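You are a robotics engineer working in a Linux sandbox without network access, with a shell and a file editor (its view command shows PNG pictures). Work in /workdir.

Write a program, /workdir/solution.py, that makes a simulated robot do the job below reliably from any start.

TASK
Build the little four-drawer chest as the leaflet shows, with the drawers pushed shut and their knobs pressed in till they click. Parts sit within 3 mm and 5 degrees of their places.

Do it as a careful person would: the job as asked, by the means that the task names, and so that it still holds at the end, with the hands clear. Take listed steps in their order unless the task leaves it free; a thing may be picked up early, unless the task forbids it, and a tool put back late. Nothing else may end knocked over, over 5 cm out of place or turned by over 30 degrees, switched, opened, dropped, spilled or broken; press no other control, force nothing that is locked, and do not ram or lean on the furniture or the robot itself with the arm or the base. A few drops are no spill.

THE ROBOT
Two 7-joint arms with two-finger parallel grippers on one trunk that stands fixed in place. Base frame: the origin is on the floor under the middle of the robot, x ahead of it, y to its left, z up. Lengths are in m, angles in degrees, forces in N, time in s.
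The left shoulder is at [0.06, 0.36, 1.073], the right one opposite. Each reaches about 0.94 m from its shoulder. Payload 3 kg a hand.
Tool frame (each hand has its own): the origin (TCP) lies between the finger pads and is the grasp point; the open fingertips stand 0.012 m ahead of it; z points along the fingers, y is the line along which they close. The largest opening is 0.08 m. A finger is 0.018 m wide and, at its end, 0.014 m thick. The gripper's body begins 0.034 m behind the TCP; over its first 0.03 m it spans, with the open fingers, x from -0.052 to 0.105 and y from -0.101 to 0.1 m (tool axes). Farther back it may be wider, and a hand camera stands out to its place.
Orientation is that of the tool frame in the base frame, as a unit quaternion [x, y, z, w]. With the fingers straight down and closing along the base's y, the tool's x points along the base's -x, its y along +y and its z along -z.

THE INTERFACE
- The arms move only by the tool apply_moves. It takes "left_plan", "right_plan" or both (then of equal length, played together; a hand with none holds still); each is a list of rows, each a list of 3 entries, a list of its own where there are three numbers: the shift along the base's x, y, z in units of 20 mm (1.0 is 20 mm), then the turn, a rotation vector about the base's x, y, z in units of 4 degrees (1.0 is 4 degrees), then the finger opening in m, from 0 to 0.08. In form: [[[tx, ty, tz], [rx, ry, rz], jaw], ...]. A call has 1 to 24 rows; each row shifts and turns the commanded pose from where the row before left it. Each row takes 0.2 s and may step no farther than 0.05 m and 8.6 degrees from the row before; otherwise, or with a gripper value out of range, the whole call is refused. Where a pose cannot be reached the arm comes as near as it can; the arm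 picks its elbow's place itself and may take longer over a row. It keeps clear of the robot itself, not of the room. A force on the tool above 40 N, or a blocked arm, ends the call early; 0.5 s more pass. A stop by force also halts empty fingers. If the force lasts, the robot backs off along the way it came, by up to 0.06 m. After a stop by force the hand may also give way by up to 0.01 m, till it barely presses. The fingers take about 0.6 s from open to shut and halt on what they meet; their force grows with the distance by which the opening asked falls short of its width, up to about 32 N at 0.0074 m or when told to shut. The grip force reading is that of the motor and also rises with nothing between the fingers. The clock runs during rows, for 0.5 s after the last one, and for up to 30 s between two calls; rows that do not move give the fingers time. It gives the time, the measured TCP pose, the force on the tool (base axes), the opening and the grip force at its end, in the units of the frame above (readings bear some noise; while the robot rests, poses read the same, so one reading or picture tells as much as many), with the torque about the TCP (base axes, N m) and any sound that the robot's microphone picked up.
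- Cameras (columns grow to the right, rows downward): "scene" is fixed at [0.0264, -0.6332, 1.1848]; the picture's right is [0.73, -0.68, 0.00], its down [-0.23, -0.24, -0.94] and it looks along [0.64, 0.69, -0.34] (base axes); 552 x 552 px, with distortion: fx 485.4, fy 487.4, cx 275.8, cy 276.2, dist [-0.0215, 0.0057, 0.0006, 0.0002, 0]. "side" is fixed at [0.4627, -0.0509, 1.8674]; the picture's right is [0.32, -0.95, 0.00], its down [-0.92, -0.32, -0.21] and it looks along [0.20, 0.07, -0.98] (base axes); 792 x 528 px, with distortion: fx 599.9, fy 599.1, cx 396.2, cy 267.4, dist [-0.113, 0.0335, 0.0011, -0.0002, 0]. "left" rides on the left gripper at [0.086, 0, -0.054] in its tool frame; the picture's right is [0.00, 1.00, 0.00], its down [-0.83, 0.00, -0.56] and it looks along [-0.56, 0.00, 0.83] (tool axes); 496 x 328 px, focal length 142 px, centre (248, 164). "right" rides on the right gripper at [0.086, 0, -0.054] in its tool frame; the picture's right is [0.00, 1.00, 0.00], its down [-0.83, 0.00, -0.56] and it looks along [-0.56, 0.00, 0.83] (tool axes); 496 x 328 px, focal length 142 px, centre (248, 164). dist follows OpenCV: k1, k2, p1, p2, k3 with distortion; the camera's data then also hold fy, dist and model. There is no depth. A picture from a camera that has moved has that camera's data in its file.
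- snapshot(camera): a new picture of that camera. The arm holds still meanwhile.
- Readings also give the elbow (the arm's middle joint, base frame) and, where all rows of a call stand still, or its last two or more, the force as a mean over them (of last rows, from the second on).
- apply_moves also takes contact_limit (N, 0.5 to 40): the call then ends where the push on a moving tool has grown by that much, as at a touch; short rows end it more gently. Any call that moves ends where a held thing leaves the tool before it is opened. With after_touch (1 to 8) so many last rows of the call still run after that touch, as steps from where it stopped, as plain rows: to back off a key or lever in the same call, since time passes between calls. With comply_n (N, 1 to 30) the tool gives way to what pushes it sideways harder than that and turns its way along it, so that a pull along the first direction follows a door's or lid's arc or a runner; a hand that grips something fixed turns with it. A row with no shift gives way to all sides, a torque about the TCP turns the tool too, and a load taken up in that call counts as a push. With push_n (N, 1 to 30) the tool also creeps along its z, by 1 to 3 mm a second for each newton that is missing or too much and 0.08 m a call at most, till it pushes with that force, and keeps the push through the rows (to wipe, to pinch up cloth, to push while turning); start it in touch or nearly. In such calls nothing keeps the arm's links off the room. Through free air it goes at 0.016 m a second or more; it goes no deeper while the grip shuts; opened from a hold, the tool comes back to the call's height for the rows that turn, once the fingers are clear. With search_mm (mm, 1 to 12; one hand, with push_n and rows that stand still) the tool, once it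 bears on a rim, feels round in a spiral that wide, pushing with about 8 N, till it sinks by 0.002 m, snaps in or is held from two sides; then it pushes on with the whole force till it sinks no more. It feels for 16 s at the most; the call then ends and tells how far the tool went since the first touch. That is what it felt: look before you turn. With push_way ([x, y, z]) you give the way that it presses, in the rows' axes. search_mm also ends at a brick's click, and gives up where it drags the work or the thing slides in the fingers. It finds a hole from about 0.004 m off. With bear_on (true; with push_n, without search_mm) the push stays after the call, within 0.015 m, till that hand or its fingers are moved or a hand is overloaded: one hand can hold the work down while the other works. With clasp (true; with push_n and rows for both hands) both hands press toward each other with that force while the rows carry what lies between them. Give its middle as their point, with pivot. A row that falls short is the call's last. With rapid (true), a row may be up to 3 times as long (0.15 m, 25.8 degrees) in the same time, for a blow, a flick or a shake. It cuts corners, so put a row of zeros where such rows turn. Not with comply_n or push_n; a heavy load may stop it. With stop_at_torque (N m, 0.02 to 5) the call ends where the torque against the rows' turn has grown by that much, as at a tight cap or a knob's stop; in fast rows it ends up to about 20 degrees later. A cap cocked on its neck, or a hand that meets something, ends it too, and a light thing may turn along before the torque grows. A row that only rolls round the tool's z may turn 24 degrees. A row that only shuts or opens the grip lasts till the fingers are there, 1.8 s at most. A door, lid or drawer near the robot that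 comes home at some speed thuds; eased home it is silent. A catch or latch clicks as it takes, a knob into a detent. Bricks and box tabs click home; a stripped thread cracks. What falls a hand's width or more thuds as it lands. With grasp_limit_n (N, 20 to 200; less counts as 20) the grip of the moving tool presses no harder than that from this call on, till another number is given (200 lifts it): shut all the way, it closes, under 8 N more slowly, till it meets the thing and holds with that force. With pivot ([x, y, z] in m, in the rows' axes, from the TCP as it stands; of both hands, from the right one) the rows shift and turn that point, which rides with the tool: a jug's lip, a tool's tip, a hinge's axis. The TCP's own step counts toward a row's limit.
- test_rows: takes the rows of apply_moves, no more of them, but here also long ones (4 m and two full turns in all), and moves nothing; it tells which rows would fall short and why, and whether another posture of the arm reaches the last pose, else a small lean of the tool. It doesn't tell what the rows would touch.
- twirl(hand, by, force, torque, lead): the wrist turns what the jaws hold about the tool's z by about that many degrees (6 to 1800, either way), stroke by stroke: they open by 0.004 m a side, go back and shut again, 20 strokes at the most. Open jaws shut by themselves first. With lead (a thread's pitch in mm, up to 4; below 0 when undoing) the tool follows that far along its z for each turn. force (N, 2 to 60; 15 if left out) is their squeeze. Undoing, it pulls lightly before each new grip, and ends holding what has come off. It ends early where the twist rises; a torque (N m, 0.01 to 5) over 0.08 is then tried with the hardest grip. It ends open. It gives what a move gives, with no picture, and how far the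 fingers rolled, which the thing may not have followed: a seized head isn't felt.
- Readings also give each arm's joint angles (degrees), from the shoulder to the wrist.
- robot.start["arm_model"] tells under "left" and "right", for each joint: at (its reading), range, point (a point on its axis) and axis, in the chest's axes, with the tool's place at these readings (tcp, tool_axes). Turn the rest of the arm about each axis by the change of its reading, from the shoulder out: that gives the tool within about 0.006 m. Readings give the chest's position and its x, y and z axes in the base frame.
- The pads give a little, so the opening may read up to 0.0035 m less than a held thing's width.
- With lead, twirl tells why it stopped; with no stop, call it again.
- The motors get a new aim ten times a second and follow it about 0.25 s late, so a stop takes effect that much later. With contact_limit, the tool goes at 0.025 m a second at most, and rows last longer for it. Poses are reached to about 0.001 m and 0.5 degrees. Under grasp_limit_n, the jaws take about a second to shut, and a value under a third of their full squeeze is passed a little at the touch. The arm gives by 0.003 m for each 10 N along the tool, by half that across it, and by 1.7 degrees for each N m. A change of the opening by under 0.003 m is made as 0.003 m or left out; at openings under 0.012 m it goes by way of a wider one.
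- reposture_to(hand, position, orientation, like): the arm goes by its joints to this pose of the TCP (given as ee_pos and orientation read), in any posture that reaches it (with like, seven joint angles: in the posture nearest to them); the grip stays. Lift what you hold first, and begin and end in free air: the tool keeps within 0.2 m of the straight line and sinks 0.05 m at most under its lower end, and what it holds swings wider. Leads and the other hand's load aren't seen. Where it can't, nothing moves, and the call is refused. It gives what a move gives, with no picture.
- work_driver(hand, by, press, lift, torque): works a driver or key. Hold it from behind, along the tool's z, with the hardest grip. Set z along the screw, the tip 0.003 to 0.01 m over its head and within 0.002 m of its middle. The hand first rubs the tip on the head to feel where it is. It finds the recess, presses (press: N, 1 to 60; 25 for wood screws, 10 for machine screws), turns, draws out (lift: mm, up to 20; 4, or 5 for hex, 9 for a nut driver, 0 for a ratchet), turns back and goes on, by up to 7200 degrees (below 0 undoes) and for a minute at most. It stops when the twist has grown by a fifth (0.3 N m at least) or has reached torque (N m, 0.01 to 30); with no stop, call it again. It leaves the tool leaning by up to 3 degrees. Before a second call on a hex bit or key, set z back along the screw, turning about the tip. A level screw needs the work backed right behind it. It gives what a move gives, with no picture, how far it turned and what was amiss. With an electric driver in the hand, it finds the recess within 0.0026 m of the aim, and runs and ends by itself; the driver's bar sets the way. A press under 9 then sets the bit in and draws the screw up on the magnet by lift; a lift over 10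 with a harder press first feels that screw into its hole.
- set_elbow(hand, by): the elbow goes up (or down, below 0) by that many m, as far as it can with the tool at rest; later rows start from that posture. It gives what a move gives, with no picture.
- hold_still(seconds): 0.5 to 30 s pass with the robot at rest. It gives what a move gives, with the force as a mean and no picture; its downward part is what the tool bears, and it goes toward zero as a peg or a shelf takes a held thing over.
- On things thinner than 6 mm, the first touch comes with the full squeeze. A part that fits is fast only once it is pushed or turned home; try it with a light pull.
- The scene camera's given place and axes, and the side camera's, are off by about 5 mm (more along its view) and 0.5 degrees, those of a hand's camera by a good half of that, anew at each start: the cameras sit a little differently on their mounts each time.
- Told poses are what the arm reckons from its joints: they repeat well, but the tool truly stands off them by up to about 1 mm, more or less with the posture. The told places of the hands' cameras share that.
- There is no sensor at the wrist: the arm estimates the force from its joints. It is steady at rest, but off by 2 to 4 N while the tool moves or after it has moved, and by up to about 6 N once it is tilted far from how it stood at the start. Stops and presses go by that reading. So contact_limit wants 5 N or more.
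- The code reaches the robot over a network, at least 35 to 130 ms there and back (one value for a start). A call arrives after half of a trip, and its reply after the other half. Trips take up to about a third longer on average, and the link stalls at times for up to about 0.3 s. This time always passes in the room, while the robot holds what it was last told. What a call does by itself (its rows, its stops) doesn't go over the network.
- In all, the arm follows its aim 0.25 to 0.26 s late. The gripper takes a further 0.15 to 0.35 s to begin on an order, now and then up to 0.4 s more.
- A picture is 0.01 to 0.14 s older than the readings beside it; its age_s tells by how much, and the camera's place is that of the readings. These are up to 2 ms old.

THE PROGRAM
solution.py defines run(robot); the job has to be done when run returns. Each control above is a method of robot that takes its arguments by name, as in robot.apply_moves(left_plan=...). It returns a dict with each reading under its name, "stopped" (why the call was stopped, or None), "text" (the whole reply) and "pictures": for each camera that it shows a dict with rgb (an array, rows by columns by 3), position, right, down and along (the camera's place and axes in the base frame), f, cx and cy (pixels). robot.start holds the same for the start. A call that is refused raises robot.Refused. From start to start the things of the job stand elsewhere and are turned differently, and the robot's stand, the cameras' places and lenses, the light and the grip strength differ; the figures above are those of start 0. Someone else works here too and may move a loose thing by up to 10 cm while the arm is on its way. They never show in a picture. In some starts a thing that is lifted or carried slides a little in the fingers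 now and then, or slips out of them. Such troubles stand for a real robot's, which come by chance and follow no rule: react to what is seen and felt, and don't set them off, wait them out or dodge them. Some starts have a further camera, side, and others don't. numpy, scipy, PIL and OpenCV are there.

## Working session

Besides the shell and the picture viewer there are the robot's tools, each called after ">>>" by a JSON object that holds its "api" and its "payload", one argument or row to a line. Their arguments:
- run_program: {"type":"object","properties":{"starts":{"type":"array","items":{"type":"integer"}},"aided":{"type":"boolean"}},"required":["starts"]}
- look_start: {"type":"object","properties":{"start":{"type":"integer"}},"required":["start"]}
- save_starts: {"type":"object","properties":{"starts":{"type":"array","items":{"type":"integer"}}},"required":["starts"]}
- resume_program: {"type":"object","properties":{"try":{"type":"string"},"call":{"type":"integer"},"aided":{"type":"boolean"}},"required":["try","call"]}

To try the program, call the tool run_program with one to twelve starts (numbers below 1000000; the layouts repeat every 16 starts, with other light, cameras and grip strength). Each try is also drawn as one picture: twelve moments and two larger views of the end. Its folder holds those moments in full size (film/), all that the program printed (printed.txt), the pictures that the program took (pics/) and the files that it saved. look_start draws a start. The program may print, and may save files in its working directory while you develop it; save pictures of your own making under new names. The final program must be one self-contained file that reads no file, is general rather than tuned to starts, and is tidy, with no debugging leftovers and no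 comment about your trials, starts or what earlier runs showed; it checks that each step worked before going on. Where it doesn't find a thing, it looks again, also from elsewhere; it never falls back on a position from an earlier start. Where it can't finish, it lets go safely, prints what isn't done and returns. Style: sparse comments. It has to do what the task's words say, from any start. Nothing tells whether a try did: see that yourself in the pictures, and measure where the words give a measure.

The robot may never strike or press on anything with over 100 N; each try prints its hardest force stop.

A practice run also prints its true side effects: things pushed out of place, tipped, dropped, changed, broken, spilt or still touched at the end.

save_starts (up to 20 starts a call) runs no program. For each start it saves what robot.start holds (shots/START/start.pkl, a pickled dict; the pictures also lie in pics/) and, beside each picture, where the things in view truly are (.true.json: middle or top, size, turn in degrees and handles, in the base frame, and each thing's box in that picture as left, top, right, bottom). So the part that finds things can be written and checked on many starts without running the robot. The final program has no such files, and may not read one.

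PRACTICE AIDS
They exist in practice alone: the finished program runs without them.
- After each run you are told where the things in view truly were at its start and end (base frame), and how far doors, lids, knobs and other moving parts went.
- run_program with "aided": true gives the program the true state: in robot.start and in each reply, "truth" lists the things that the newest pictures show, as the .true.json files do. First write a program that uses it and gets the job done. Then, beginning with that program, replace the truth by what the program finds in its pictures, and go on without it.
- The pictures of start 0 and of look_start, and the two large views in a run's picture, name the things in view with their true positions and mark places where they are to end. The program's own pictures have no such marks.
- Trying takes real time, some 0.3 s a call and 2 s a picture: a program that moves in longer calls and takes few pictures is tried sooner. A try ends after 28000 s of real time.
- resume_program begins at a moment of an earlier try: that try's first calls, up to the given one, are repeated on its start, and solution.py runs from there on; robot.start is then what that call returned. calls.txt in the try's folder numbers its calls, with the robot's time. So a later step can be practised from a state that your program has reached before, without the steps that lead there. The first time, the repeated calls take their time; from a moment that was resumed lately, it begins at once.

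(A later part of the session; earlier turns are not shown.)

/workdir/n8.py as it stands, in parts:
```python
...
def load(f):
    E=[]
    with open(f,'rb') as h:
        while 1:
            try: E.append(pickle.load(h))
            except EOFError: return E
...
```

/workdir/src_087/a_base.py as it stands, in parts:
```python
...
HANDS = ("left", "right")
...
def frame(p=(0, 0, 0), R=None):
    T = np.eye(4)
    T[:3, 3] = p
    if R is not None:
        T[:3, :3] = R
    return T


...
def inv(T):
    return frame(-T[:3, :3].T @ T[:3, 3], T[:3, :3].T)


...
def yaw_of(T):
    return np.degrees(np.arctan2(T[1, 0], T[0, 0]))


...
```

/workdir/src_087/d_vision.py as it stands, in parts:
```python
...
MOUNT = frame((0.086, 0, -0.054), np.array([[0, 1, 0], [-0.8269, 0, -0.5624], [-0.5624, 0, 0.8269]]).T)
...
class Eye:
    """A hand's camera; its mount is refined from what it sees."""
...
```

```bash
cd /workdir && cat src/i_seer.py src/h_mover.py; cat xp.py sheet.py
```

```text
# ---------------------------------------------------------------- looking

# Places of the hand over the bench: x, y, z, heading, tilt.
SURVEY = [(0.14, 0.27, 0.21, 0, 0), (0.17, 0.20, 0.21, -70, 0), (0.17, 0.30, 0.21, 70, 0), (0.22, 0.25, 0.21, 0, 20),
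          (0.13, 0.03, 0.21, 0, 0), (0.20, 0.00, 0.19, -50, 15), (0.20, -0.02, 0.19, 50, 15),
          (0.17, -0.20, 0.17, 0, 0), (0.20, -0.19, 0.17, 70, 0), (0.23, -0.30, 0.17, 0, 15),
          (0.20, -0.34, 0.17, -70, 0)]
STANDING = sigmas(1.5, 1.5, 0.5, 0, 0, 1.5)


class Seer(Mover):
    def __init__(self, robot):
        super().__init__(robot)
        pictures = robot.start["pictures"]
        self.first_views = [View(pictures[arm.hand], arm.eye, arm.width, arm.other.pose) for arm in self.arms]

    def views_from(self, places):
        views = []
        for x, y, z, heading, tilt in places:
            poses = [self.world.bench.pose @ tool_at((x, y, z + dz), heading, tilt) for dz in (0, 0.05, 0.1)]
            option = self.choose((arm, [T], None) for T in poses for arm in self.nearest_arms(T)
                                 if arm is not self.steadying and not arm.held
                                 and clear([T], OPEN, self.obstacles(arm), 0.015))
            if option:
                arm, (T,), _ = option
                self.try_travel(arm, T, OPEN)
                views.append(arm.look())
        return views

    def calibrate(self, views):
        for arm in self.arms:
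            calibrate_on_fingers(arm.eye, self.first_views + views)

    def find_bench(self):
        views, level = list(self.first_views), min(arm.chain.shoulder[2] for arm in self.arms) - 0.29
        self.calibrate([])
        for bearing in (0, -45, 45):
            mat = find_mat(views, level)
            self.world.bench.pose = turn("z", bearing) @ frame((0.5, 0, level)) if mat is None else mat
            views += self.views_from([(0, -0.1, 0.25, 0, 0), (0.13, 0.1, 0.25, 0, 0)])
            mat = find_mat(views, level)
            if mat is not None:
                self.world.bench.pose = find_mat(views, bench_height(views, mat))
                return
        raise Trouble("the work mat was not found")

    def survey(self):
        world, views = self.world, []
        for offset in ((0, 0, 0, 0, 0), (-0.04, 0.05, 0.02, 0, 0), (0, -0.06, 0, -20, 0)):
            views += self.views_from(np.add(SURVEY, offset))
            self.calibrate(views)
            if views and world.find_fixtures(views):
                break
        else:
            raise Trouble("rack and board were not found")
        for part in world.take_stock(views, [arm.eye for arm in self.arms]):
            self.search(part)

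    def views_round(self, part, headings):
        x, y, _ = move(inv(self.world.bench.pose) @ part.pose, part.shape.middle)
        return self.views_from([(np.clip(x, 0.05, 0.22), y, 0.16, heading, 10) for heading in headings])

    def search(self, part):
        """Looks for a part round the place where it was last known, then all over the bench."""
        last = part.pose
        views = [] if last is None else self.views_round(part, (-60, 0, 60))
        for places in ([], SURVEY, np.add(SURVEY, (-0.03, 0.06, -0.04, 20, 0)))[not views:]:
            views += self.views_from(places)
            found = views and self.world.find(views, part)
            if found and not upright(part.pose):
                views += self.views_round(part, (80, 25, -25, -80))
                part.pose = last
                found = self.world.find(views, part)
            if found:
                return self.world.follow_chest()
            part.pose = last
        raise Trouble(f"the {part.name} was not found")

    def sight(self, view, thing, enough=GOOD, earlier=()):
        """Refines the pose of a thing that stands on something; returns by how much it was off."""
        before, spin = thing.pose, 0 if thing.shape in (DOWEL, KNOB) else 0.03 / thing.shape.radius
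        sizes = [7] if thing.shape is DOWEL else [7, 25]
        spreads = [sigmas(size, size, 0, 0, 0, min(size * spin, 17)) for size in sizes]
        if refine([view, *earlier], thing, STANDING, spreads, self.world.scene) < enough:
            thing.pose = before
            raise Trouble(f"the {thing.name} is not where it was", thing)
        if thing.shape is DOWEL:
            thing.pose = before
        self.world.follow_chest()
        return np.linalg.norm(thing.pose[:3, 3] - before[:3, 3])

    def side_views(self, arm, part):
        """A view of the part under the hand with the wrist rolled aside, if there is room for that."""
        here, things, middle = arm.aim, self.obstacles(arm), move(part.pose, [part.shape.middle])
        for height, angle in itertools.product((0, 0.03), (80, -80, 45, -45)):
            way = [raised(here, height), raised(here, height) @ turn("z", angle)]
            camera = move(way[1], arm.eye.pose[:3, 3])
            hidden = any(t.shape.hides(move(inv(t.pose), camera), move(inv(t.pose), middle))[0]
                         for t in things if t is not part)
            if not hidden and clear(sampled(way, 0.015, 9), arm.jaw, things, 0.005) and arm.can_follow(*way):
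                arm.go(*way)
                view = arm.look()
                arm.go(way[0], here)
                return [view]
        return []

    def sight_dowel(self, arm, dowel, here):
        """One view hardly tells how far away a dowel stands: the hand comes down to here for more."""
        views, before = [arm.look()], dowel.pose
        arm.go(here, pace=0.02)
        views += [arm.look(), *self.side_views(arm, dowel)]
        near, wide = (centred(sigmas(size, size, 2, 0, 0, 0 if upright(before) else 6), dowel) for size in (2, 5))
        if refine(views, dowel, near, [wide], self.world.scene) < GOOD:
            dowel.pose = before
            raise Trouble("the dowel is not where it was", dowel)
        dowel.pose = at_height(dowel.pose, before[2, 3])

    def back_has_shifted(self, arm):
        """Its own hand sees the held back edge on; the other hand's camera tells if it has slid or swung."""
        arm.other.grip(0)
        back, view, scene = arm.held, arm.other.look(), self.world.scene + [hand_at(arm.pose, arm.width)]
        view.crowd, view.eye = 0, copy.copy(view.eye)
        fit([view], {view.eye: sigmas(2, 2, 2, 0, 0, 0), self.world.chest: sigmas(0, 0, 0, 0, 0, 0)}, scene)
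        near, free, wide = (hinged(sigmas(s, 0, s, 0, a, 0), back.gripped) for s, a in ((1.2, 0.8), (3, 2), (10, 12)))
        unmoved = best_fit([view], back, [back.gripped], near, scene)
        match = best_fit([view], back, guesses([view], back, wide, scene, 4, 8000), free, scene)
        off, angle = apart(back.pose @ frame(BACK.middle), back.gripped @ frame(BACK.middle))
        moved = match > max(unmoved + 0.1, 0.55) and (off > 3 * MM or angle > 4)
        back.pose = back.gripped = back.pose if moved else back.gripped
        return moved

    def sight_held(self, view, part):
        """Measures how the part lies between the fingers, where it may have slid or swung."""
        near = hinged(sigmas(1.2, 0.3, 1.2, 0.3, 0.8, 0.3), part.gripped)
        wide = [hinged(sigmas(x, 0, z, 0, swing, 0), part.gripped) for x, z, swing in ((2, 2, 7), (9, 9, 2))]
        if part.shape is DOWEL:  # dowel and knob are too small for the picture to tell how far away they are
            near, wide = sigmas(0.3, 0.7, 0.2, 0, 0, 0), []
        elif part.shape is KNOB:
            near, *wide = (sigmas(x, y, 0, 0, 0, 0, part.pose[:3, :3]) for x, y in ((0.3, 1), (0, 6)))
        part.pose = part.gripped
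        if refine([view], part, near, wide * (part.shape is not BACK), self.world.scene) < 0.4:
            part.pose = part.gripped
        elif apart(part.pose, part.gripped)[0] > 2.5 * MM:
            part.gripped = part.pose


# ---------------------------------------------------------------- moving among the things

REST_POSTURE = np.radians([0, -6, 0, 130, 0, 55, 0])
HAND_BODY = [(-24, 24, -105, 105, -106, -33), (-55, -20, -19, 19, -83, -39), (20, 90, -15, 15, -101, -60),
             (74, 96, -14, 14, -62, -45), (80, 107, -14, 14, -80, -57), (-48, 48, -48, 48, -230, -106)]


@functools.lru_cache(None)
def hand_shape(jaw_mm):
    j = jaw_mm / 2
    finger = [(-9, 9, j, j + 14.5, -6, 12.4), (-10.5, 10.5, j + 2, j + 20, -14, -6), (-11, 11, j + 6, j + 26, -36, -14)]
    return Shape(finger + [(a, b, -d, -c, e, f) for a, b, c, d, e, f in finger] + HAND_BODY, step=4)


def hand_at(T, jaw):
    return Thing("hand", hand_shape(round(jaw / MM)), T)


def clear(poses, jaw, things, margin=MM, held=None):
    """Whether the hand, and what it holds, keeps off the things at all these poses."""
    movers = [hand_at(np.eye(4), jaw)] + [held] * bool(held)
    return not any(touch(m.shape, T @ m.pose, t.shape, t.pose, margin) for T in poses for m in movers for t in things)


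def stretch(arm, T):
    """How far the wrist is from the shoulder with the tool at T."""
    return np.linalg.norm(move(T, (0, 0, -0.21)) - arm.chain.shoulder)


def in_range(arm, poses):
    return all(stretch(arm, T) < 0.81 for T in poses)


class Mover:
    """Picks arms, postures and routes. An option is (arm, the tool poses it has to follow, a note for the caller)."""

    def __init__(self, robot):
        self.robot, self.world = robot, World()
        self.arms = make_arms(robot, self.world.bench)
        self.steadying = None

    def obstacles(self, arm, *but):
        other = arm.other
        return self.world.obstacles(*but) + [hand_at(other.pose, other.jaw)] * (other is self.steadying)

    def nearest_arms(self, *poses):
        return sorted(self.arms, key=lambda arm: max(np.linalg.norm(T[:3, 3] - arm.chain.shoulder) for T in poses))

    def home(self, arm):
        heading, (x, y, _) = yaw_of(self.world.bench.pose), arm.chain.shoulder
        return flat(x, y, self.world.level + 0.33, heading) @ tool_at((0.35, 0, 0.02), 0)

    def aloft(self, arm, T):
        """A pose over T that has room for a change of posture: high, off the leaflet and not too near the shoulder."""
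        bench = self.world.bench.pose
        x, y, _ = move(inv(bench), T[:3, 3])
        if arm.other is self.steadying:
            y = (y + move(inv(bench), self.home(arm)[:3, 3])[1]) / 2
        poses = [frame(move(bench, (x, y, 0.32)), T[:3, :3]) for x in np.arange(min(x, 0.1), 0.2, 0.02)]
        return next((pose for pose in poses if stretch(arm, pose) > 0.27), poses[-1])

    def routes(self, arm, B):
        """Ways to B that keep clear of things: across at the level of either end, or as little above it as may be."""
        A, things, jaw = arm.pose, self.obstacles(arm), max(arm.jaw, arm.width)
        d, levels = between(A, B), sorted((A[2, 3], B[2, 3]), reverse=True)
        inward, along = self.world.bench.pose[:3, :2].T
        bends = [inward * (inward @ d[:3]), along * (along @ d[:3]), d[:3] / 2 - 0.08 * inward]
        halves = [np.r_[bend, d[3:] / 2] for bend in bends]
        if apart(A, B)[1] > 170:
            halves += [np.r_[bend, d[3:] / 2 - np.pi * unit(d[3:])] for bend in [d[:3] / 2] + bends]
        for margin, low in itertools.product((0.011, 0.002, 0), levels[:1 + int(abs(d[2]) > 0.03)]):
            vias = [[]] + [[nudged(A, half)] for half in halves]
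            for z in np.arange(low, max(low + 0.01, self.world.level + 0.42), 0.012):
                if not vias or z > low + 0.01 and not clear([at_height(A, z), at_height(B, z)], jaw, things, 0):
                    break
                blocked = []
                for via in vias:
                    legs = [at_height(T, z) for T in [A, *via, B]]
                    checked = [A] * int(z < A[2, 3]) + legs + [B] * int(z < B[2, 3])
                    if clear(sampled(checked, 0.015, 8), jaw, things, margin, arm.held):
                        yield legs + [B]
                    else:
                        blocked.append(via)
                vias = blocked

    def route(self, arm, B, may_strain=True):
        """A way to B that the arm can follow, if possible with ease."""
        strained = []
        for way in self.routes(arm, B):
            if self.ease(arm, [arm.pose] + way, arm.joints[None])[0] <= 0:
                strained.append(way)
            elif arm.can_follow(*way):
                return way
        return next((way for way in strained if may_strain and arm.can_follow(*way)), None)

    def try_travel(self, arm, T, jaw=None, may_strain=True):
        way = self.route(arm, T, may_strain)
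        if way:
            arm.go(*way, pace=0.03 if arm.held else 0.045, jaw=jaw)
        off, angle = apart(arm.pose, T)
        return off < 0.006 and angle < 3

    def travel(self, arm, T):
        if not (self.try_travel(arm, T) or self.try_travel(arm, T)):
            raise Trouble(f"the {arm.hand} hand did not get to its place")

    def retire(self, arm):
        home = self.home(arm)
        if arm is not self.steadying and apart(arm.pose, home)[0] > 0.03:
            arm.raise_elbow()
            if not self.try_travel(arm, home, may_strain=False) and not arm.held:
                self.reposture(arm, home, REST_POSTURE)

    def leave_chest(self):
        if self.steadying:
            arm, self.steadying = self.steadying, None
            arm.shift(UP * 0.04, 0.008)
            self.retire(arm)

    def swing_up(self, arm):
        """Lifts the hand by turning the whole arm about its shoulder, which no limit of the wrist can hinder."""
        shoulder, way = arm.chain.shoulder, [arm.pose]
        axis = unit(np.cross(arm.pose[:3, 3] - shoulder, UP))
        step = frame(shoulder, Rotation.from_rotvec(0.06 * axis).as_matrix()) @ frame(-shoulder)
        while way[-1][2, 3] < self.world.level + 0.26 and len(way) < 20:
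            way.append(step @ way[-1])
        if clear(way, arm.width, self.obstacles(arm), 0.005) and arm.can_follow(*way):
            return not arm.go(*way)["stopped"]

    def reposture(self, arm, T, like):
        here, home = arm.pose, self.home(arm)[:3, 3]
        places = (home, (home + here[:3, 3]) / 2 + 0.07 * UP)
        starts = [self.aloft(arm, here)] + [frame(p, here[:3, :3]) for p in places]
        try:
            if (any(self.try_travel(arm, start, may_strain=False) for start in starts) or self.swing_up(arm)
                    or any(self.try_travel(arm, start) for start in starts)):
                leeway = arm.leeway(np.linspace(arm.joints, like, 9))
                return leeway.min() >= min(0, leeway[0]) and bool(arm.reposture(T, like))
        except Trouble:
            return False

    def ease(self, arm, poses, q):
        """For each posture at the first pose: its least margin, in degrees, while it follows the poses."""
        things = self.world.obstacles(self.world.leaflet)
        worst = np.full(len(q), 25.0)
        for T in sampled(poses, 0.08, 20)[1:] or poses:
            alive = worst > 0
            if not alive.any():
                break
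            q = q.copy()
            q[alive], reached, joints = arm.chain.solve(T, q[alive], 5)
            forearm = np.linspace(joints[:, 3], joints[:, 5], 4, axis=1)
            room = np.min([t.shape.distance(move(inv(t.pose), forearm)) for t in things], (0, 2)) - 0.07
            elbow = np.min([joints[:, 3, 2] - arm.chain.shoulder[2] + 0.06, 0.115 - arm.chain.swing(joints),
                            arm.leeway(q[alive]) - 0.01], 0)
            twist = 75 - np.degrees(np.abs(q[alive, 2]))
            margins = [worst[alive], arm.chain.margin(q[alive]), twist, room * 500, elbow * 200]
            worst[alive] = np.min(margins, 0) * reached
        return worst

    def postures(self, arm, poses):
        """Postures at the first pose from which the arm can follow the poses, the easiest first."""
        if not in_range(arm, poses):
            return []
        seeds = np.random.default_rng(0).uniform(*arm.chain.limits.T, (32, 7)) * (0.3, 0.5, 0.2, 1, 1, 0.8, 1)
        seeds[:, 0] += np.arctan2(*(poses[0][:2, 3] - arm.chain.shoulder[:2])[::-1])
        q, reached, _ = arm.chain.solve(poses[0], seeds, 30)
        q = q[reached & (np.abs(q[:, 2]) < 1.2)]
        ease = self.ease(arm, poses[:1] + poses, q)
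        kept = []
        for i in np.argsort(10 * np.abs(q[:, 2]) + 2 * np.abs(q[:, 4]) - ease):
            if ease[i] > 3 and all(np.abs(q[i] - other).max() > 0.5 for other in kept):
                kept.append(q[i])
        return kept

    def can_do(self, arm, poses):
        way = self.route(arm, poses[0])
        onward = poses[1:2] if arm.other.held else poses[1:]  # a hand that hands something over is gone by then
        return way is not None and arm.can_follow(*way, *onward)

    def choose(self, options):
        """The first option that its arm can follow, after a change of posture if need be; None if there is none."""
        later = []
        for arm in set(self.arms) - {self.steadying}:
            arm.raise_elbow()
        for option in options:
            arm, poses, _ = option
            if not in_range(arm, poses):
                continue
            levels = (max(arm.pose[2, 3], self.world.level + 0.18), poses[0][2, 3] + 0.03)
            ways = ([arm.pose, at_height(arm.pose, z), at_height(poses[0], z)] + poses for z in levels)
            if any(self.ease(arm, way, arm.joints[None])[0] > 3 for way in ways):
                self.retire(arm.other)
                if self.can_do(arm, poses):
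                    return option
            later.append(option)
            if len(later) % 6 == 0 and (option := self.choose_posture(later[-6:])):
                return option
        return self.choose_posture(later[len(later) // 6 * 6:])

    def choose_posture(self, options):
        for option in options:
            arm, poses, _ = option
            high = self.aloft(arm, poses[0])
            for q in [] if arm.held else self.postures(arm, [high] + poses)[:2]:
                self.retire(arm.other)
                if self.reposture(arm, high, q) and self.can_do(arm, poses):
                    return option
"""eyes and fixtures of a plain run, from its survey pictures"""
from lib import *
import sys,json
def pic(f):
    p=json.load(open(f)); p['rgb']=cv2.imread(f[:-4]+'png')[...,::-1]; return p
fs=sorted(f for h in HANDS for f in glob.glob('runs/%s/pics/*_%s.json'%(sys.argv[1],h)))
print([f.split('/')[-1][:5] for f in fs[:18]])
eyes={h:Eye(h) for h in HANDS}; V=[View(pic(f),eyes[f[:-5].split('_')[-1]],0.08) for f in fs[:15]]
for h in HANDS: calibrate_on_fingers(eyes[h],V)
W=World(); mat=find_mat(V[:4],0.783); W.bench.pose=find_mat(V[:4],bench_height(V[:4],mat))
print(W.find_fixtures(V[4:]),W.take_stock(V[4:],list(eyes.values())),W.level,show(W.board.pose))
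pickle.dump(dict(eyes=[eyes[h].pose for h in HANDS],rack=W.rack.pose,board=W.board.pose,bench=W.bench.pose),open('/tmp/xp.pkl','wb'))
import sys,cv2,numpy as np,glob
d=sys.argv[1]; x0,x1,y0,y1,z=map(int,sys.argv[2].split(',')); ims=[]
for n in sys.argv[4:]:
    f=glob.glob('runs/%s/pics/%s_*.png'%(d,n))[0]; im=cv2.resize(cv2.imread(f)[y0:y1,x0:x1],None,fx=z,fy=z,interpolation=cv2.INTER_CUBIC)
    im=(255*(im/255.)**0.7).astype(np.uint8); cv2.putText(im,n,(5,20),0,0.7,(0,255,255),2); ims.append(im)
c=int(sys.argv[3])
while len(ims)%c: ims.append(ims[0]*0)
cv2.imwrite('/tmp/sheet.png',np.vstack([np.hstack(ims[i:i+c]) for i in range(0,len(ims),c)]))
```

```bash
cd /workdir && sed -n 215,300p runs/087_start138/calls.txt | cut -c1-220; ls runs/087_start138/pics | grep png | tr '\n' ' '
```

```text
215 298.1 s apply_moves
216 298.1 s snapshot
217 299.1 s apply_moves
218 302.6 s apply_moves
219 303.8 s apply_moves
220 304.6 s apply_moves
221 306.2 s apply_moves
222 306.3 s snapshot
223 306.6 s test_rows
224 306.7 s test_rows
225 306.8 s test_rows
226 309.8 s apply_moves
227 309.9 s snapshot
228 310.0 s test_rows
229 310.1 s test_rows
230 310.2 s test_rows
231 313.2 s apply_moves
232 313.2 s snapshot
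233 313.4 s test_rows
234 313.4 s test_rows
235 313.5 s test_rows
236 316.8 s apply_moves
237 316.8 s snapshot
238 318.5 s test_rows
239 318.6 s test_rows
240 318.6 s test_rows
241 321.9 s apply_moves
242 321.9 s snapshot
243 323.6 s apply_moves
244 323.6 s snapshot
245 325.9 s apply_moves
246 327.1 s apply_moves
247 328.1 s apply_moves
248 329.7 s apply_moves
249 330.2 s test_rows
250 335.6 s apply_moves
251 336.6 s apply_moves
252 336.7 s snapshot
253 339.0 s apply_moves
254 339.1 s snapshot
255 341.2 s apply_moves
256 342.7 s apply_moves
257 348.1 s apply_moves
258 349.0 s apply_moves
259 350.2 s apply_moves
260 350.2 s snapshot
261 352.4 s apply_moves
262 352.5 s snapshot
263 353.9 s apply_moves
264 354.0 s snapshot
265 356.3 s apply_moves
266 357.5 s apply_moves
267 362.7 s apply_moves
268 363.9 s apply_moves
269 364.0 s snapshot
270 366.1 s apply_moves
271 366.2 s snapshot
272 367.7 s apply_moves
273 367.8 s snapshot
274 370.0 s apply_moves
275 371.5 s apply_moves
276 376.9 s apply_moves
277 377.7 s apply_moves
278 378.9 s apply_moves
279 379.0 s snapshot
280 381.3 s apply_moves
281 381.6 s test_rows
282 381.9 s test_rows
283 387.3 s apply_moves
284 388.3 s apply_moves
285 388.4 s snapshot
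286 389.4 s apply_moves
287 392.9 s apply_moves
288 394.1 s apply_moves
289 394.9 s apply_moves
290 396.3 s apply_moves
291 396.4 s snapshot
292 396.7 s test_rows
293 396.8 s test_rows
294 396.9 s test_rows
295 399.9 s apply_moves
296 400.0 s snapshot
297 400.1 s test_rows
298 400.2 s test_rows
299 400.3 s test_rows
300 403.3 s apply_moves
000_left.png 000_right.png 000_scene.png 000_side.png 008_right.png 016_left.png 024_left.png 029_left.png 035_left.png 040_left.png 046_left.png 051_left.png 057_left.png 065_right.png 071_right.png 077_right.png 082_right.png 091_left.png 093_left.png 096_left.png 107_left.png 114_left.png 120_left.png 122_left.png 130_left.png 136_left.png 138_left.png 148_left.png 150_left.png 160_left.png 165_left.png 168_left.png 177_left.png 179_left.png 189_left.png 194_left.png 197_left.png 206_left.png 208_left.png 210_left.png 217_left.png 219_left.png 221_left.png 227_left.png 229_left.png 231_left.png 238_left.png 244_left.png 251_left.png 256_left.png 261_left.png 266_left.png 272_left.png 274_left.png 282_left.png 285_left.png 291_left.png 293_left.png 295_left.png 301_left.png 303_left.png 305_left.png 312_left.png 318_left.png 324_left.png 330_left.png 335_left.png 340_left.png 345_left.png 347_left.png 356_left.png 358_left.png 360_left.png 367_left.png 369_left.png 371_left.png 376_left.png 378_left.png 380_left.png 387_left.png 393_left.png 399_left.png 404_left.png 410_left.png 415_left.png 420_left.png 422_left.png 430_left.png 433_left.png 435_left.png 441_left.png 443_left.png 445_left.png 450_left.png 453_left.png 455_left.png 457_left.png 463_left.png 469_left.png 476_left.png 
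```

```bash
cd /workdir && python3 sheet.py 087_start138 100,400,30,280,1 5 206 208 210 217 219 221 227 229 231 238 244 251 256 261 266 272 274 282 285 291 293 295 301 303 305
```

```text
(no output)
```

View /tmp/sheet.png

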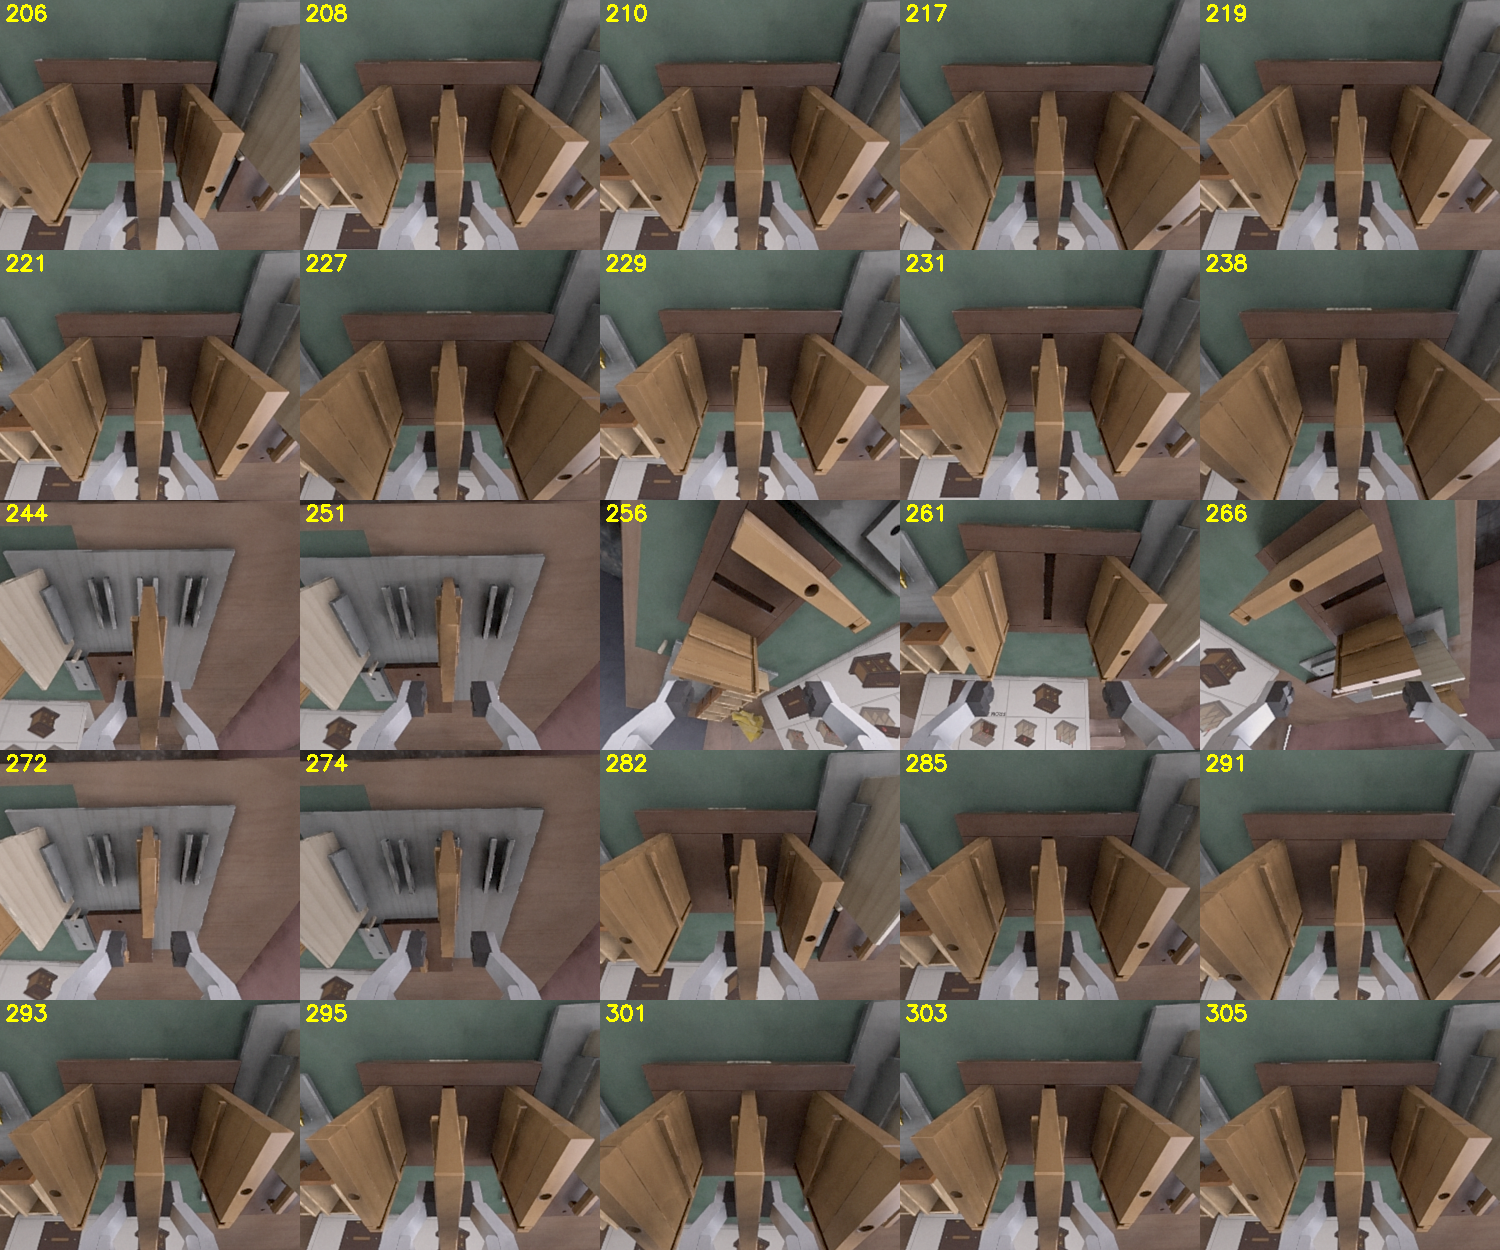

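```bash
cd /workdir && cat > cp.py <<'E'
"""tool poses of a plain run from its pictures' camera data"""
from lib import *
import sys,json
d=sys.argv[1]; a,b=int(sys.argv[2]),int(sys.argv[3])
Rc=np.array([[0,1,0],[-0.83,0,-0.56],[-0.56,0,0.83]]).T
for f in sorted(glob.glob('runs/%s/pics/*.json'%d)):
    n=int(f.split('/')[-1].split('_')[0]); h=f[:-5].split('_')[-1]
    if a<=n<=b and h in HANDS:
        p=json.load(open(f)); C=frame(np.array(p['position']),np.array([p['right'],p['down'],p['along']]).T)
        T=C@inv(Eye(h).pose) if False else C@inv(CAMERA)
        print(n,h,np.round(T[:3,3]*1000,1),'z',np.round(T[:3,2],3),'yaw',round(yaw_of(T),1))
E
grep -n "class Eye" -A28 src/d_vision.py; grep -n "class View" -A30 src/d_vision.py; cat runs/087_start138/pics/217_left.json
```

```text
19:class Eye:
20-    """A hand's camera; its mount is refined from what it sees."""
21-
22-    def __init__(self, hand):
23-        self.hand, self.pose = hand, MOUNT.copy()
24-
25-
26-class View:
27-    def __init__(self, picture, eye, jaw, other_tool=None):
28-        self.eye, self.jaw = eye, jaw
29-        self.crowd = 2.0  # edges that show closer together than so many pixels are left out of fits
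30-        self.rgb = np.asarray(picture["rgb"], np.float32)
31-        self.rgb = self.rgb * (100 / max(self.rgb[:BODY_ROW].mean(), 20)) ** 0.5
32-        axes = np.array([picture[k] for k in ("right", "down", "along")]).T
33-        self.tool = frame(picture["position"], Rotation.from_matrix(axes).as_matrix()) @ inv(MOUNT)
34-        self.tools = {hand: self.tool if hand == eye.hand else other_tool for hand in HANDS}
35-        self.f, self.centre = picture["f"], np.array([picture["cx"], picture["cy"]]) - 0.5
36-        j = jaw / 2 / MM
37-        finger = [(-10.5, 10.5, j, j + 16, -12, 13), (-12, 12, j + 2, j + 29, -60, -9)]
38-        self.fingers = np.array(finger + [(a, b, -d, -c, e, f) for a, b, c, d, e, f in finger]).reshape(-1, 3, 2) * MM
39-
40-    @property
41-    def camera(self):
42-        return self.tool @ self.eye.pose
43-
44-    @functools.cached_property
45-    def edge_map(self):
46-        return cv2.GaussianBlur(edge_map(self.rgb), (0, 0), 0.7)
47-
26:class View:
27-    def __init__(self, picture, eye, jaw, other_tool=None):
28-        self.eye, self.jaw = eye, jaw
29-        self.crowd = 2.0  # edges that show closer together than so many pixels are left out of fits
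30-        self.rgb = np.asarray(picture["rgb"], np.float32)
31-        self.rgb = self.rgb * (100 / max(self.rgb[:BODY_ROW].mean(), 20)) ** 0.5
32-        axes = np.array([picture[k] for k in ("right", "down", "along")]).T
33-        self.tool = frame(picture["position"], Rotation.from_matrix(axes).as_matrix()) @ inv(MOUNT)
34-        self.tools = {hand: self.tool if hand == eye.hand else other_tool for hand in HANDS}
35-        self.f, self.centre = picture["f"], np.array([picture["cx"], picture["cy"]]) - 0.5
36-        j = jaw / 2 / MM
37-        finger = [(-10.5, 10.5, j, j + 16, -12, 13), (-12, 12, j + 2, j + 29, -60, -9)]
38-        self.fingers = np.array(finger + [(a, b, -d, -c, e, f) for a, b, c, d, e, f in finger]).reshape(-1, 3, 2) * MM
39-
40-    @property
41-    def camera(self):
42-        return self.tool @ self.eye.pose
43-
44-    @functools.cached_property
45-    def edge_map(self):
46-        return cv2.GaussianBlur(edge_map(self.rgb), (0, 0), 0.7)
47-
48-    @functools.cached_property
49-    def brass(self):
50-        return brassiness(self.rgb)[..., 0]
51-
52-    def parent(self, thing):
53-        return self.tools[thing.hand] if thing.hand else np.eye(4)
54-
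55-    def placed(self, thing):
56-        return self.parent(thing) @ thing.pose
{"position": [0.5904, 0.1168, 0.8967], "right": [0.0231, 0.9997, 0.0021], "down": [0.8224, -0.0202, 0.5685], "along": [0.5684, -0.0114, -0.8227], "f": 142.0, "cx": 248.0, "cy": 164.0, "age_s": 0.026}
```

```bash
cd /workdir && export OMP_NUM_THREADS=1 && cat > cp.py <<'E'
"""tool poses of a plain run from its pictures' camera data"""
from lib import *
import sys,json
d=sys.argv[1]; a,b=int(sys.argv[2]),int(sys.argv[3])
for f in sorted(glob.glob('runs/%s/pics/*.json'%d)):
    n=int(f.split('/')[-1].split('_')[0]); h=f[:-5].split('_')[-1]
    if a<=n<=b and h in HANDS:
        p=json.load(open(f)); C=frame(np.array(p['position']),Rotation.from_matrix(np.array([p['right'],p['down'],p['along']]).T).as_matrix())
        T=C@inv(MOUNT)
        print(n,h,np.round(T[:3,3]*1000,1),'z',np.round(T[:3,2],3),'yaw',round(yaw_of(T),1))
E
python3 cp.py 087_start138 130 480; cat src/c_parts.py
```

```text
130 left [677.  114.4 815.7] z [-0.005  0.374 -0.927] yaw 90.0
136 left [637.6 464.7 894.1] z [-0.008  0.004 -1.   ] yaw -179.8
138 left [637.6 464.9 874.7] z [-0. -0. -1.] yaw -179.8
148 left [686.1 158.4 869.3] z [-0.003 -0.004 -1.   ] yaw -179.8
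150 left [687.2 179.4 861.5] z [-0.006  0.007 -1.   ] yaw 179.7
160 left [686.7 179.5 881.5] z [-0.004  0.006 -1.   ] yaw 179.1
165 left [637.8 335.  893.3] z [-0.003  0.    -1.   ] yaw -180.0
168 left [637.  334.5 873.4] z [-0.003  0.    -1.   ] yaw -179.9
177 left [684.7  68.4 867.3] z [ 0.001 -0.005 -1.   ] yaw 178.9
179 left [683.7  46.4 860.1] z [-0.007 -0.001 -1.   ] yaw 178.4
189 left [684.3  46.9 879.9] z [-0.007 -0.002 -1.   ] yaw 178.9
194 left [634.3 400.6 894.3] z [ 0.002 -0.003 -1.   ] yaw 179.6
197 left [634.3 400.3 874. ] z [ 0.002 -0.002 -1.   ] yaw -179.9
206 left [679.8 136.8 868.5] z [ 0.001  0.005 -1.   ] yaw 179.2
208 left [676.3 115.  865.6] z [ 0.031 -0.002 -1.   ] yaw 178.5
210 left [676.6 115.  864.6] z [ 0.012 -0.002 -1.   ] yaw 178.5
217 left [676.8 114.9 843.3] z [ 0.007  0.002 -1.   ] yaw 178.7
219 left [676.8 115.3 864.4] z [ 0.012 -0.001 -1.   ] yaw 178.7
221 left [674.6 115.4 864.9] z [ 0.013 -0.001 -1.   ] yaw 178.2
227 left [675.7 116.3 843.2] z [ 0.014  0.005 -1.   ] yaw 178.2
229 left [675.5 115.4 868.4] z [ 0.017 -0.006 -1.   ] yaw 178.2
231 left [673.4 117.1 864.9] z [ 0.048 -0.003 -0.999] yaw 177.7
238 left [673.7 116.9 843. ] z [ 0.043  0.005 -0.999] yaw 177.7
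244 left [632.2 400.2 903.4] z [ 0.058  0.002 -0.998] yaw 179.5
251 left [629.2 400.3 878.2] z [ 0.053 -0.005 -0.999] yaw 179.3
256 left [678.2 118.  898.9] z [ 0.087 -0.147 -0.985] yaw 120.2
261 left [678.1 118.  898.9] z [ 0.177 -0.002 -0.984] yaw 179.8
266 left [678.8 117.8 899.7] z [ 0.088  0.15  -0.985] yaw -120.2
272 left [633.2 400.3 894.1] z [ 0.    -0.004 -1.   ] yaw 179.0
274 left [632.6 400.7 873.6] z [ 0.001 -0.004 -1.   ] yaw 179.0
282 left [675.7 140.6 868.6] z [ 0.001  0.007 -1.   ] yaw 177.7
285 left [674.3 118.9 863.3] z [-0.012  0.003 -1.   ] yaw 177.3
291 left [674.3 117.9 843.1] z [-0.013  0.005 -1.   ] yaw 177.7
293 left [674.5 117.4 864.5] z [-0.012  0.006 -1.   ] yaw 177.6
295 left [672.3 119.2 862.8] z [-0.004 -0.008 -1.   ] yaw 177.3
301 left [673.2 121.1 842.2] z [-0.001 -0.002 -1.   ] yaw 177.5
303 left [672.4 119.9 864.7] z [-0.001 -0.002 -1.   ] yaw 177.4
305 left [672.6 122.1 863.1] z [-0.008 -0.003 -1.   ] yaw 177.0
312 left [672.6 122.2 843. ] z [-0.004 -0.006 -1.   ] yaw 177.2
318 left [631.8 399.9 900. ] z [-0.019  0.006 -1.   ] yaw 178.8
324 left [631.8 400.7 877.5] z [-0.002 -0.003 -1.   ] yaw 178.8
330 left [674.4 121.9 898.9] z [ 0.089 -0.145 -0.985] yaw 120.3
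335 left [674.4 121.8 899.1] z [ 0.176  0.002 -0.984] yaw -179.6
340 left [673.9 121.2 899. ] z [ 0.085  0.151 -0.985] yaw -120.0
345 left [630.3 399.9 894. ] z [ 0.005 -0.    -1.   ] yaw 178.8
347 left [630.3 399.3 873.6] z [ 0.003 -0.    -1.   ] yaw 179.3
356 left [672.9 143.7 869.2] z [-0.001  0.001 -1.   ] yaw 177.3
358 left [672.4 121.6 862.6] z [-0.098  0.001 -0.995] yaw 176.9
360 left [670.3 122.5 864.3] z [-0.016 -0.002 -1.   ] yaw 176.9
367 left [670.1 122.5 843.1] z [-0.004 -0.001 -1.   ] yaw 176.8
369 left [670.8 121.9 867.1] z [-0.007 -0.    -1.   ] yaw 176.8
371 left [667.9 123.7 865.8] z [ 0.035 -0.007 -0.999] yaw 176.5
376 left [668.6 124.  842.8] z [ 0.026 -0.    -1.   ] yaw 176.7
378 left [667.9 123.3 865.4] z [ 0.034 -0.005 -0.999] yaw 176.7
380 left [666.3 125.5 864.3] z [ 0.046 -0.011 -0.999] yaw 176.2
387 left [666.3 124.6 842.9] z [ 0.037 -0.011 -0.999] yaw 176.5
393 left [628.  401.1 900.8] z [ 0.051  0.004 -0.999] yaw 178.6
399 left [626.6 401.7 877.4] z [ 0.047 -0.004 -0.999] yaw 178.7
404 left [669.7 123.1 899.2] z [ 0.091 -0.149 -0.985] yaw 119.8
410 left [669.5 123.6 899.4] z [ 0.172 -0.003 -0.985] yaw -179.8
415 left [669.4 123.3 899.4] z [ 0.088  0.149 -0.985] yaw -119.7
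420 left [628.4 401.1 893.8] z [-0.003  0.001 -1.   ] yaw 178.7
422 left [628.7 400.7 873.3] z [-0.002  0.001 -1.   ] yaw 178.7
430 left [667.8 145.7 868.8] z [ 0.005 -0.004 -1.   ] yaw 176.5
433 left [665.7 123.2 860.5] z [-0.004 -0.    -1.   ] yaw 175.6
435 left [664.3 123.3 865.8] z [-0.004  0.    -1.   ] yaw 176.0
441 left [664.5 123.7 842.4] z [ 0.006 -0.001 -1.   ] yaw 175.9
443 left [664.2 124.1 868.8] z [-0.002  0.002 -1.   ] yaw 175.9
445 left [661.6 124.1 864.6] z [ 0.061  0.001 -0.998] yaw 175.6
450 left [661.3 124.1 842.9] z [ 0.05  -0.003 -0.999] yaw 175.8
453 left [661.7 124.2 866.2] z [ 0.06   0.001 -0.998] yaw 175.8
455 left [658.9 124.5 864.7] z [ 0.056 -0.007 -0.998] yaw 175.8
457 left [658.7 124.7 865.3] z [ 0.063 -0.011 -0.998] yaw 175.8
463 left [658.4 125.1 842.1] z [ 0.052 -0.007 -0.999] yaw 175.9
469 left [626.8 402.1 902.6] z [ 0.093 -0.003 -0.996] yaw 178.1
476 left [624.3 402.2 888.9] z [ 0.063 -0.006 -0.998] yaw 177.7

# Parts in their own axes: x to the right as seen from the chest's front, y to the back, z up from the foot.
PITCH = 67.3
SLOT_WALLS = [(6.25, PITCH - 6.25, -50.25, 56.25, 14, 22), (PITCH + 6.25, 92, -50.25, 56.25, 14, 22)]
PLINTH = Shape([(-92, 92, -72, 72, 0, 14), (-92, 92, -72, -50.25, 14, 22), (-92, 92, 56.25, 72, 14, 22),
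                (-6.25, 6.25, 43.25, 56.25, 14, 22)] + SLOT_WALLS + mirrored(SLOT_WALLS))
SIDE_BOXES = [(-6, 6, -53, 41, 0, 104), (-6, 1, 41, 47.6, 0, 104), (-6, 6, 47.6, 53, 0, 104), (6, 12, -50, 40, 54, 59)]
LEFT_SIDE = Shape(SIDE_BOXES, holes=[(2, (0, -3, 104), 4.25)])
RIGHT_SIDE = Shape(mirrored(SIDE_BOXES), holes=[(2, (0, -3, 104), 4.25)])
MIDDLE = Shape([(-6, 6, -46.5, 46.5, 0, 104), (-12, 12, -43.5, 46.5, 54, 59)])
BACK = Shape([(-65.5, 65.5, -3, 3, 0, 95.5)])
DOWEL = Shape(rods=[(2, (0, 0, 15), 4, 13.9), (2, (0, 0, 15), 2.9, 15)])
DOWEL_LYING = mm(-15, 0, 4) @ turn("y", 90)
DOWEL_HOLE = Shape(holes=[(2, (0, 0, 14.1), 4.25)], wires=[((x, -35, 14.1), (x, 35, 14.1)) for x in (-6, 6)])
TOP = Shape([(-86, 86, -60, 60, 0, 14)], rods=[(0, (0, 0, 31), 7, 39)],
            holes=[(2, (-PITCH, 0, 14), 4.25), (2, (PITCH, 0, 14), 4.25)])
DRAWER_WALL = [(22.5, 27, -37.5, 46.5, 0, 43.5)]
DRAWER = Shape([(-27, 27, -46.5, -37.5, 0, 43.5), (-22.5, 22.5, 42, 46.5, 0, 40.5), (-22.5, 22.5, -37.5, 42, 0, 4)]
               + DRAWER_WALL + mirrored(DRAWER_WALL), holes=[(1, (0, -46.5, 22), 3)])
KNOB = Shape(rods=[(1, (0, -6.7, 0), 9, 6), (1, (0, 2.3, 0), 5, 3), (1, (0, 9, 0), 3, 3.7)])
KNOB_CORE = np.mgrid[-5:6:2.5, -11:3:2.5, 0:1].reshape(3, -1).T * MM

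RAILS = [(x + a, x + b, -123, -44, 9, 21) for x in (-99, -34, 31.5) for a, b in ((-12, -6.5), (6.5, 12))]
RACK = Shape([(-144, 145, -155, 155, 0, 9), (94, 130, 30, 130, 9, 21), (98, 103, -115, -25, 9, 35.5),
              (109.6, 114.6, -115, -25, 9, 35.5)] + RAILS, step=4)
BOARD = Shape([(-138, 138, -123.5, 123.5, 0, 9)], step=4)
BENCH = Shape([(-25, 600, -650, 650, -40, 0)], step=8)
COLUMNS = (-109.5, -36.5, 36.5, 109.5)
```

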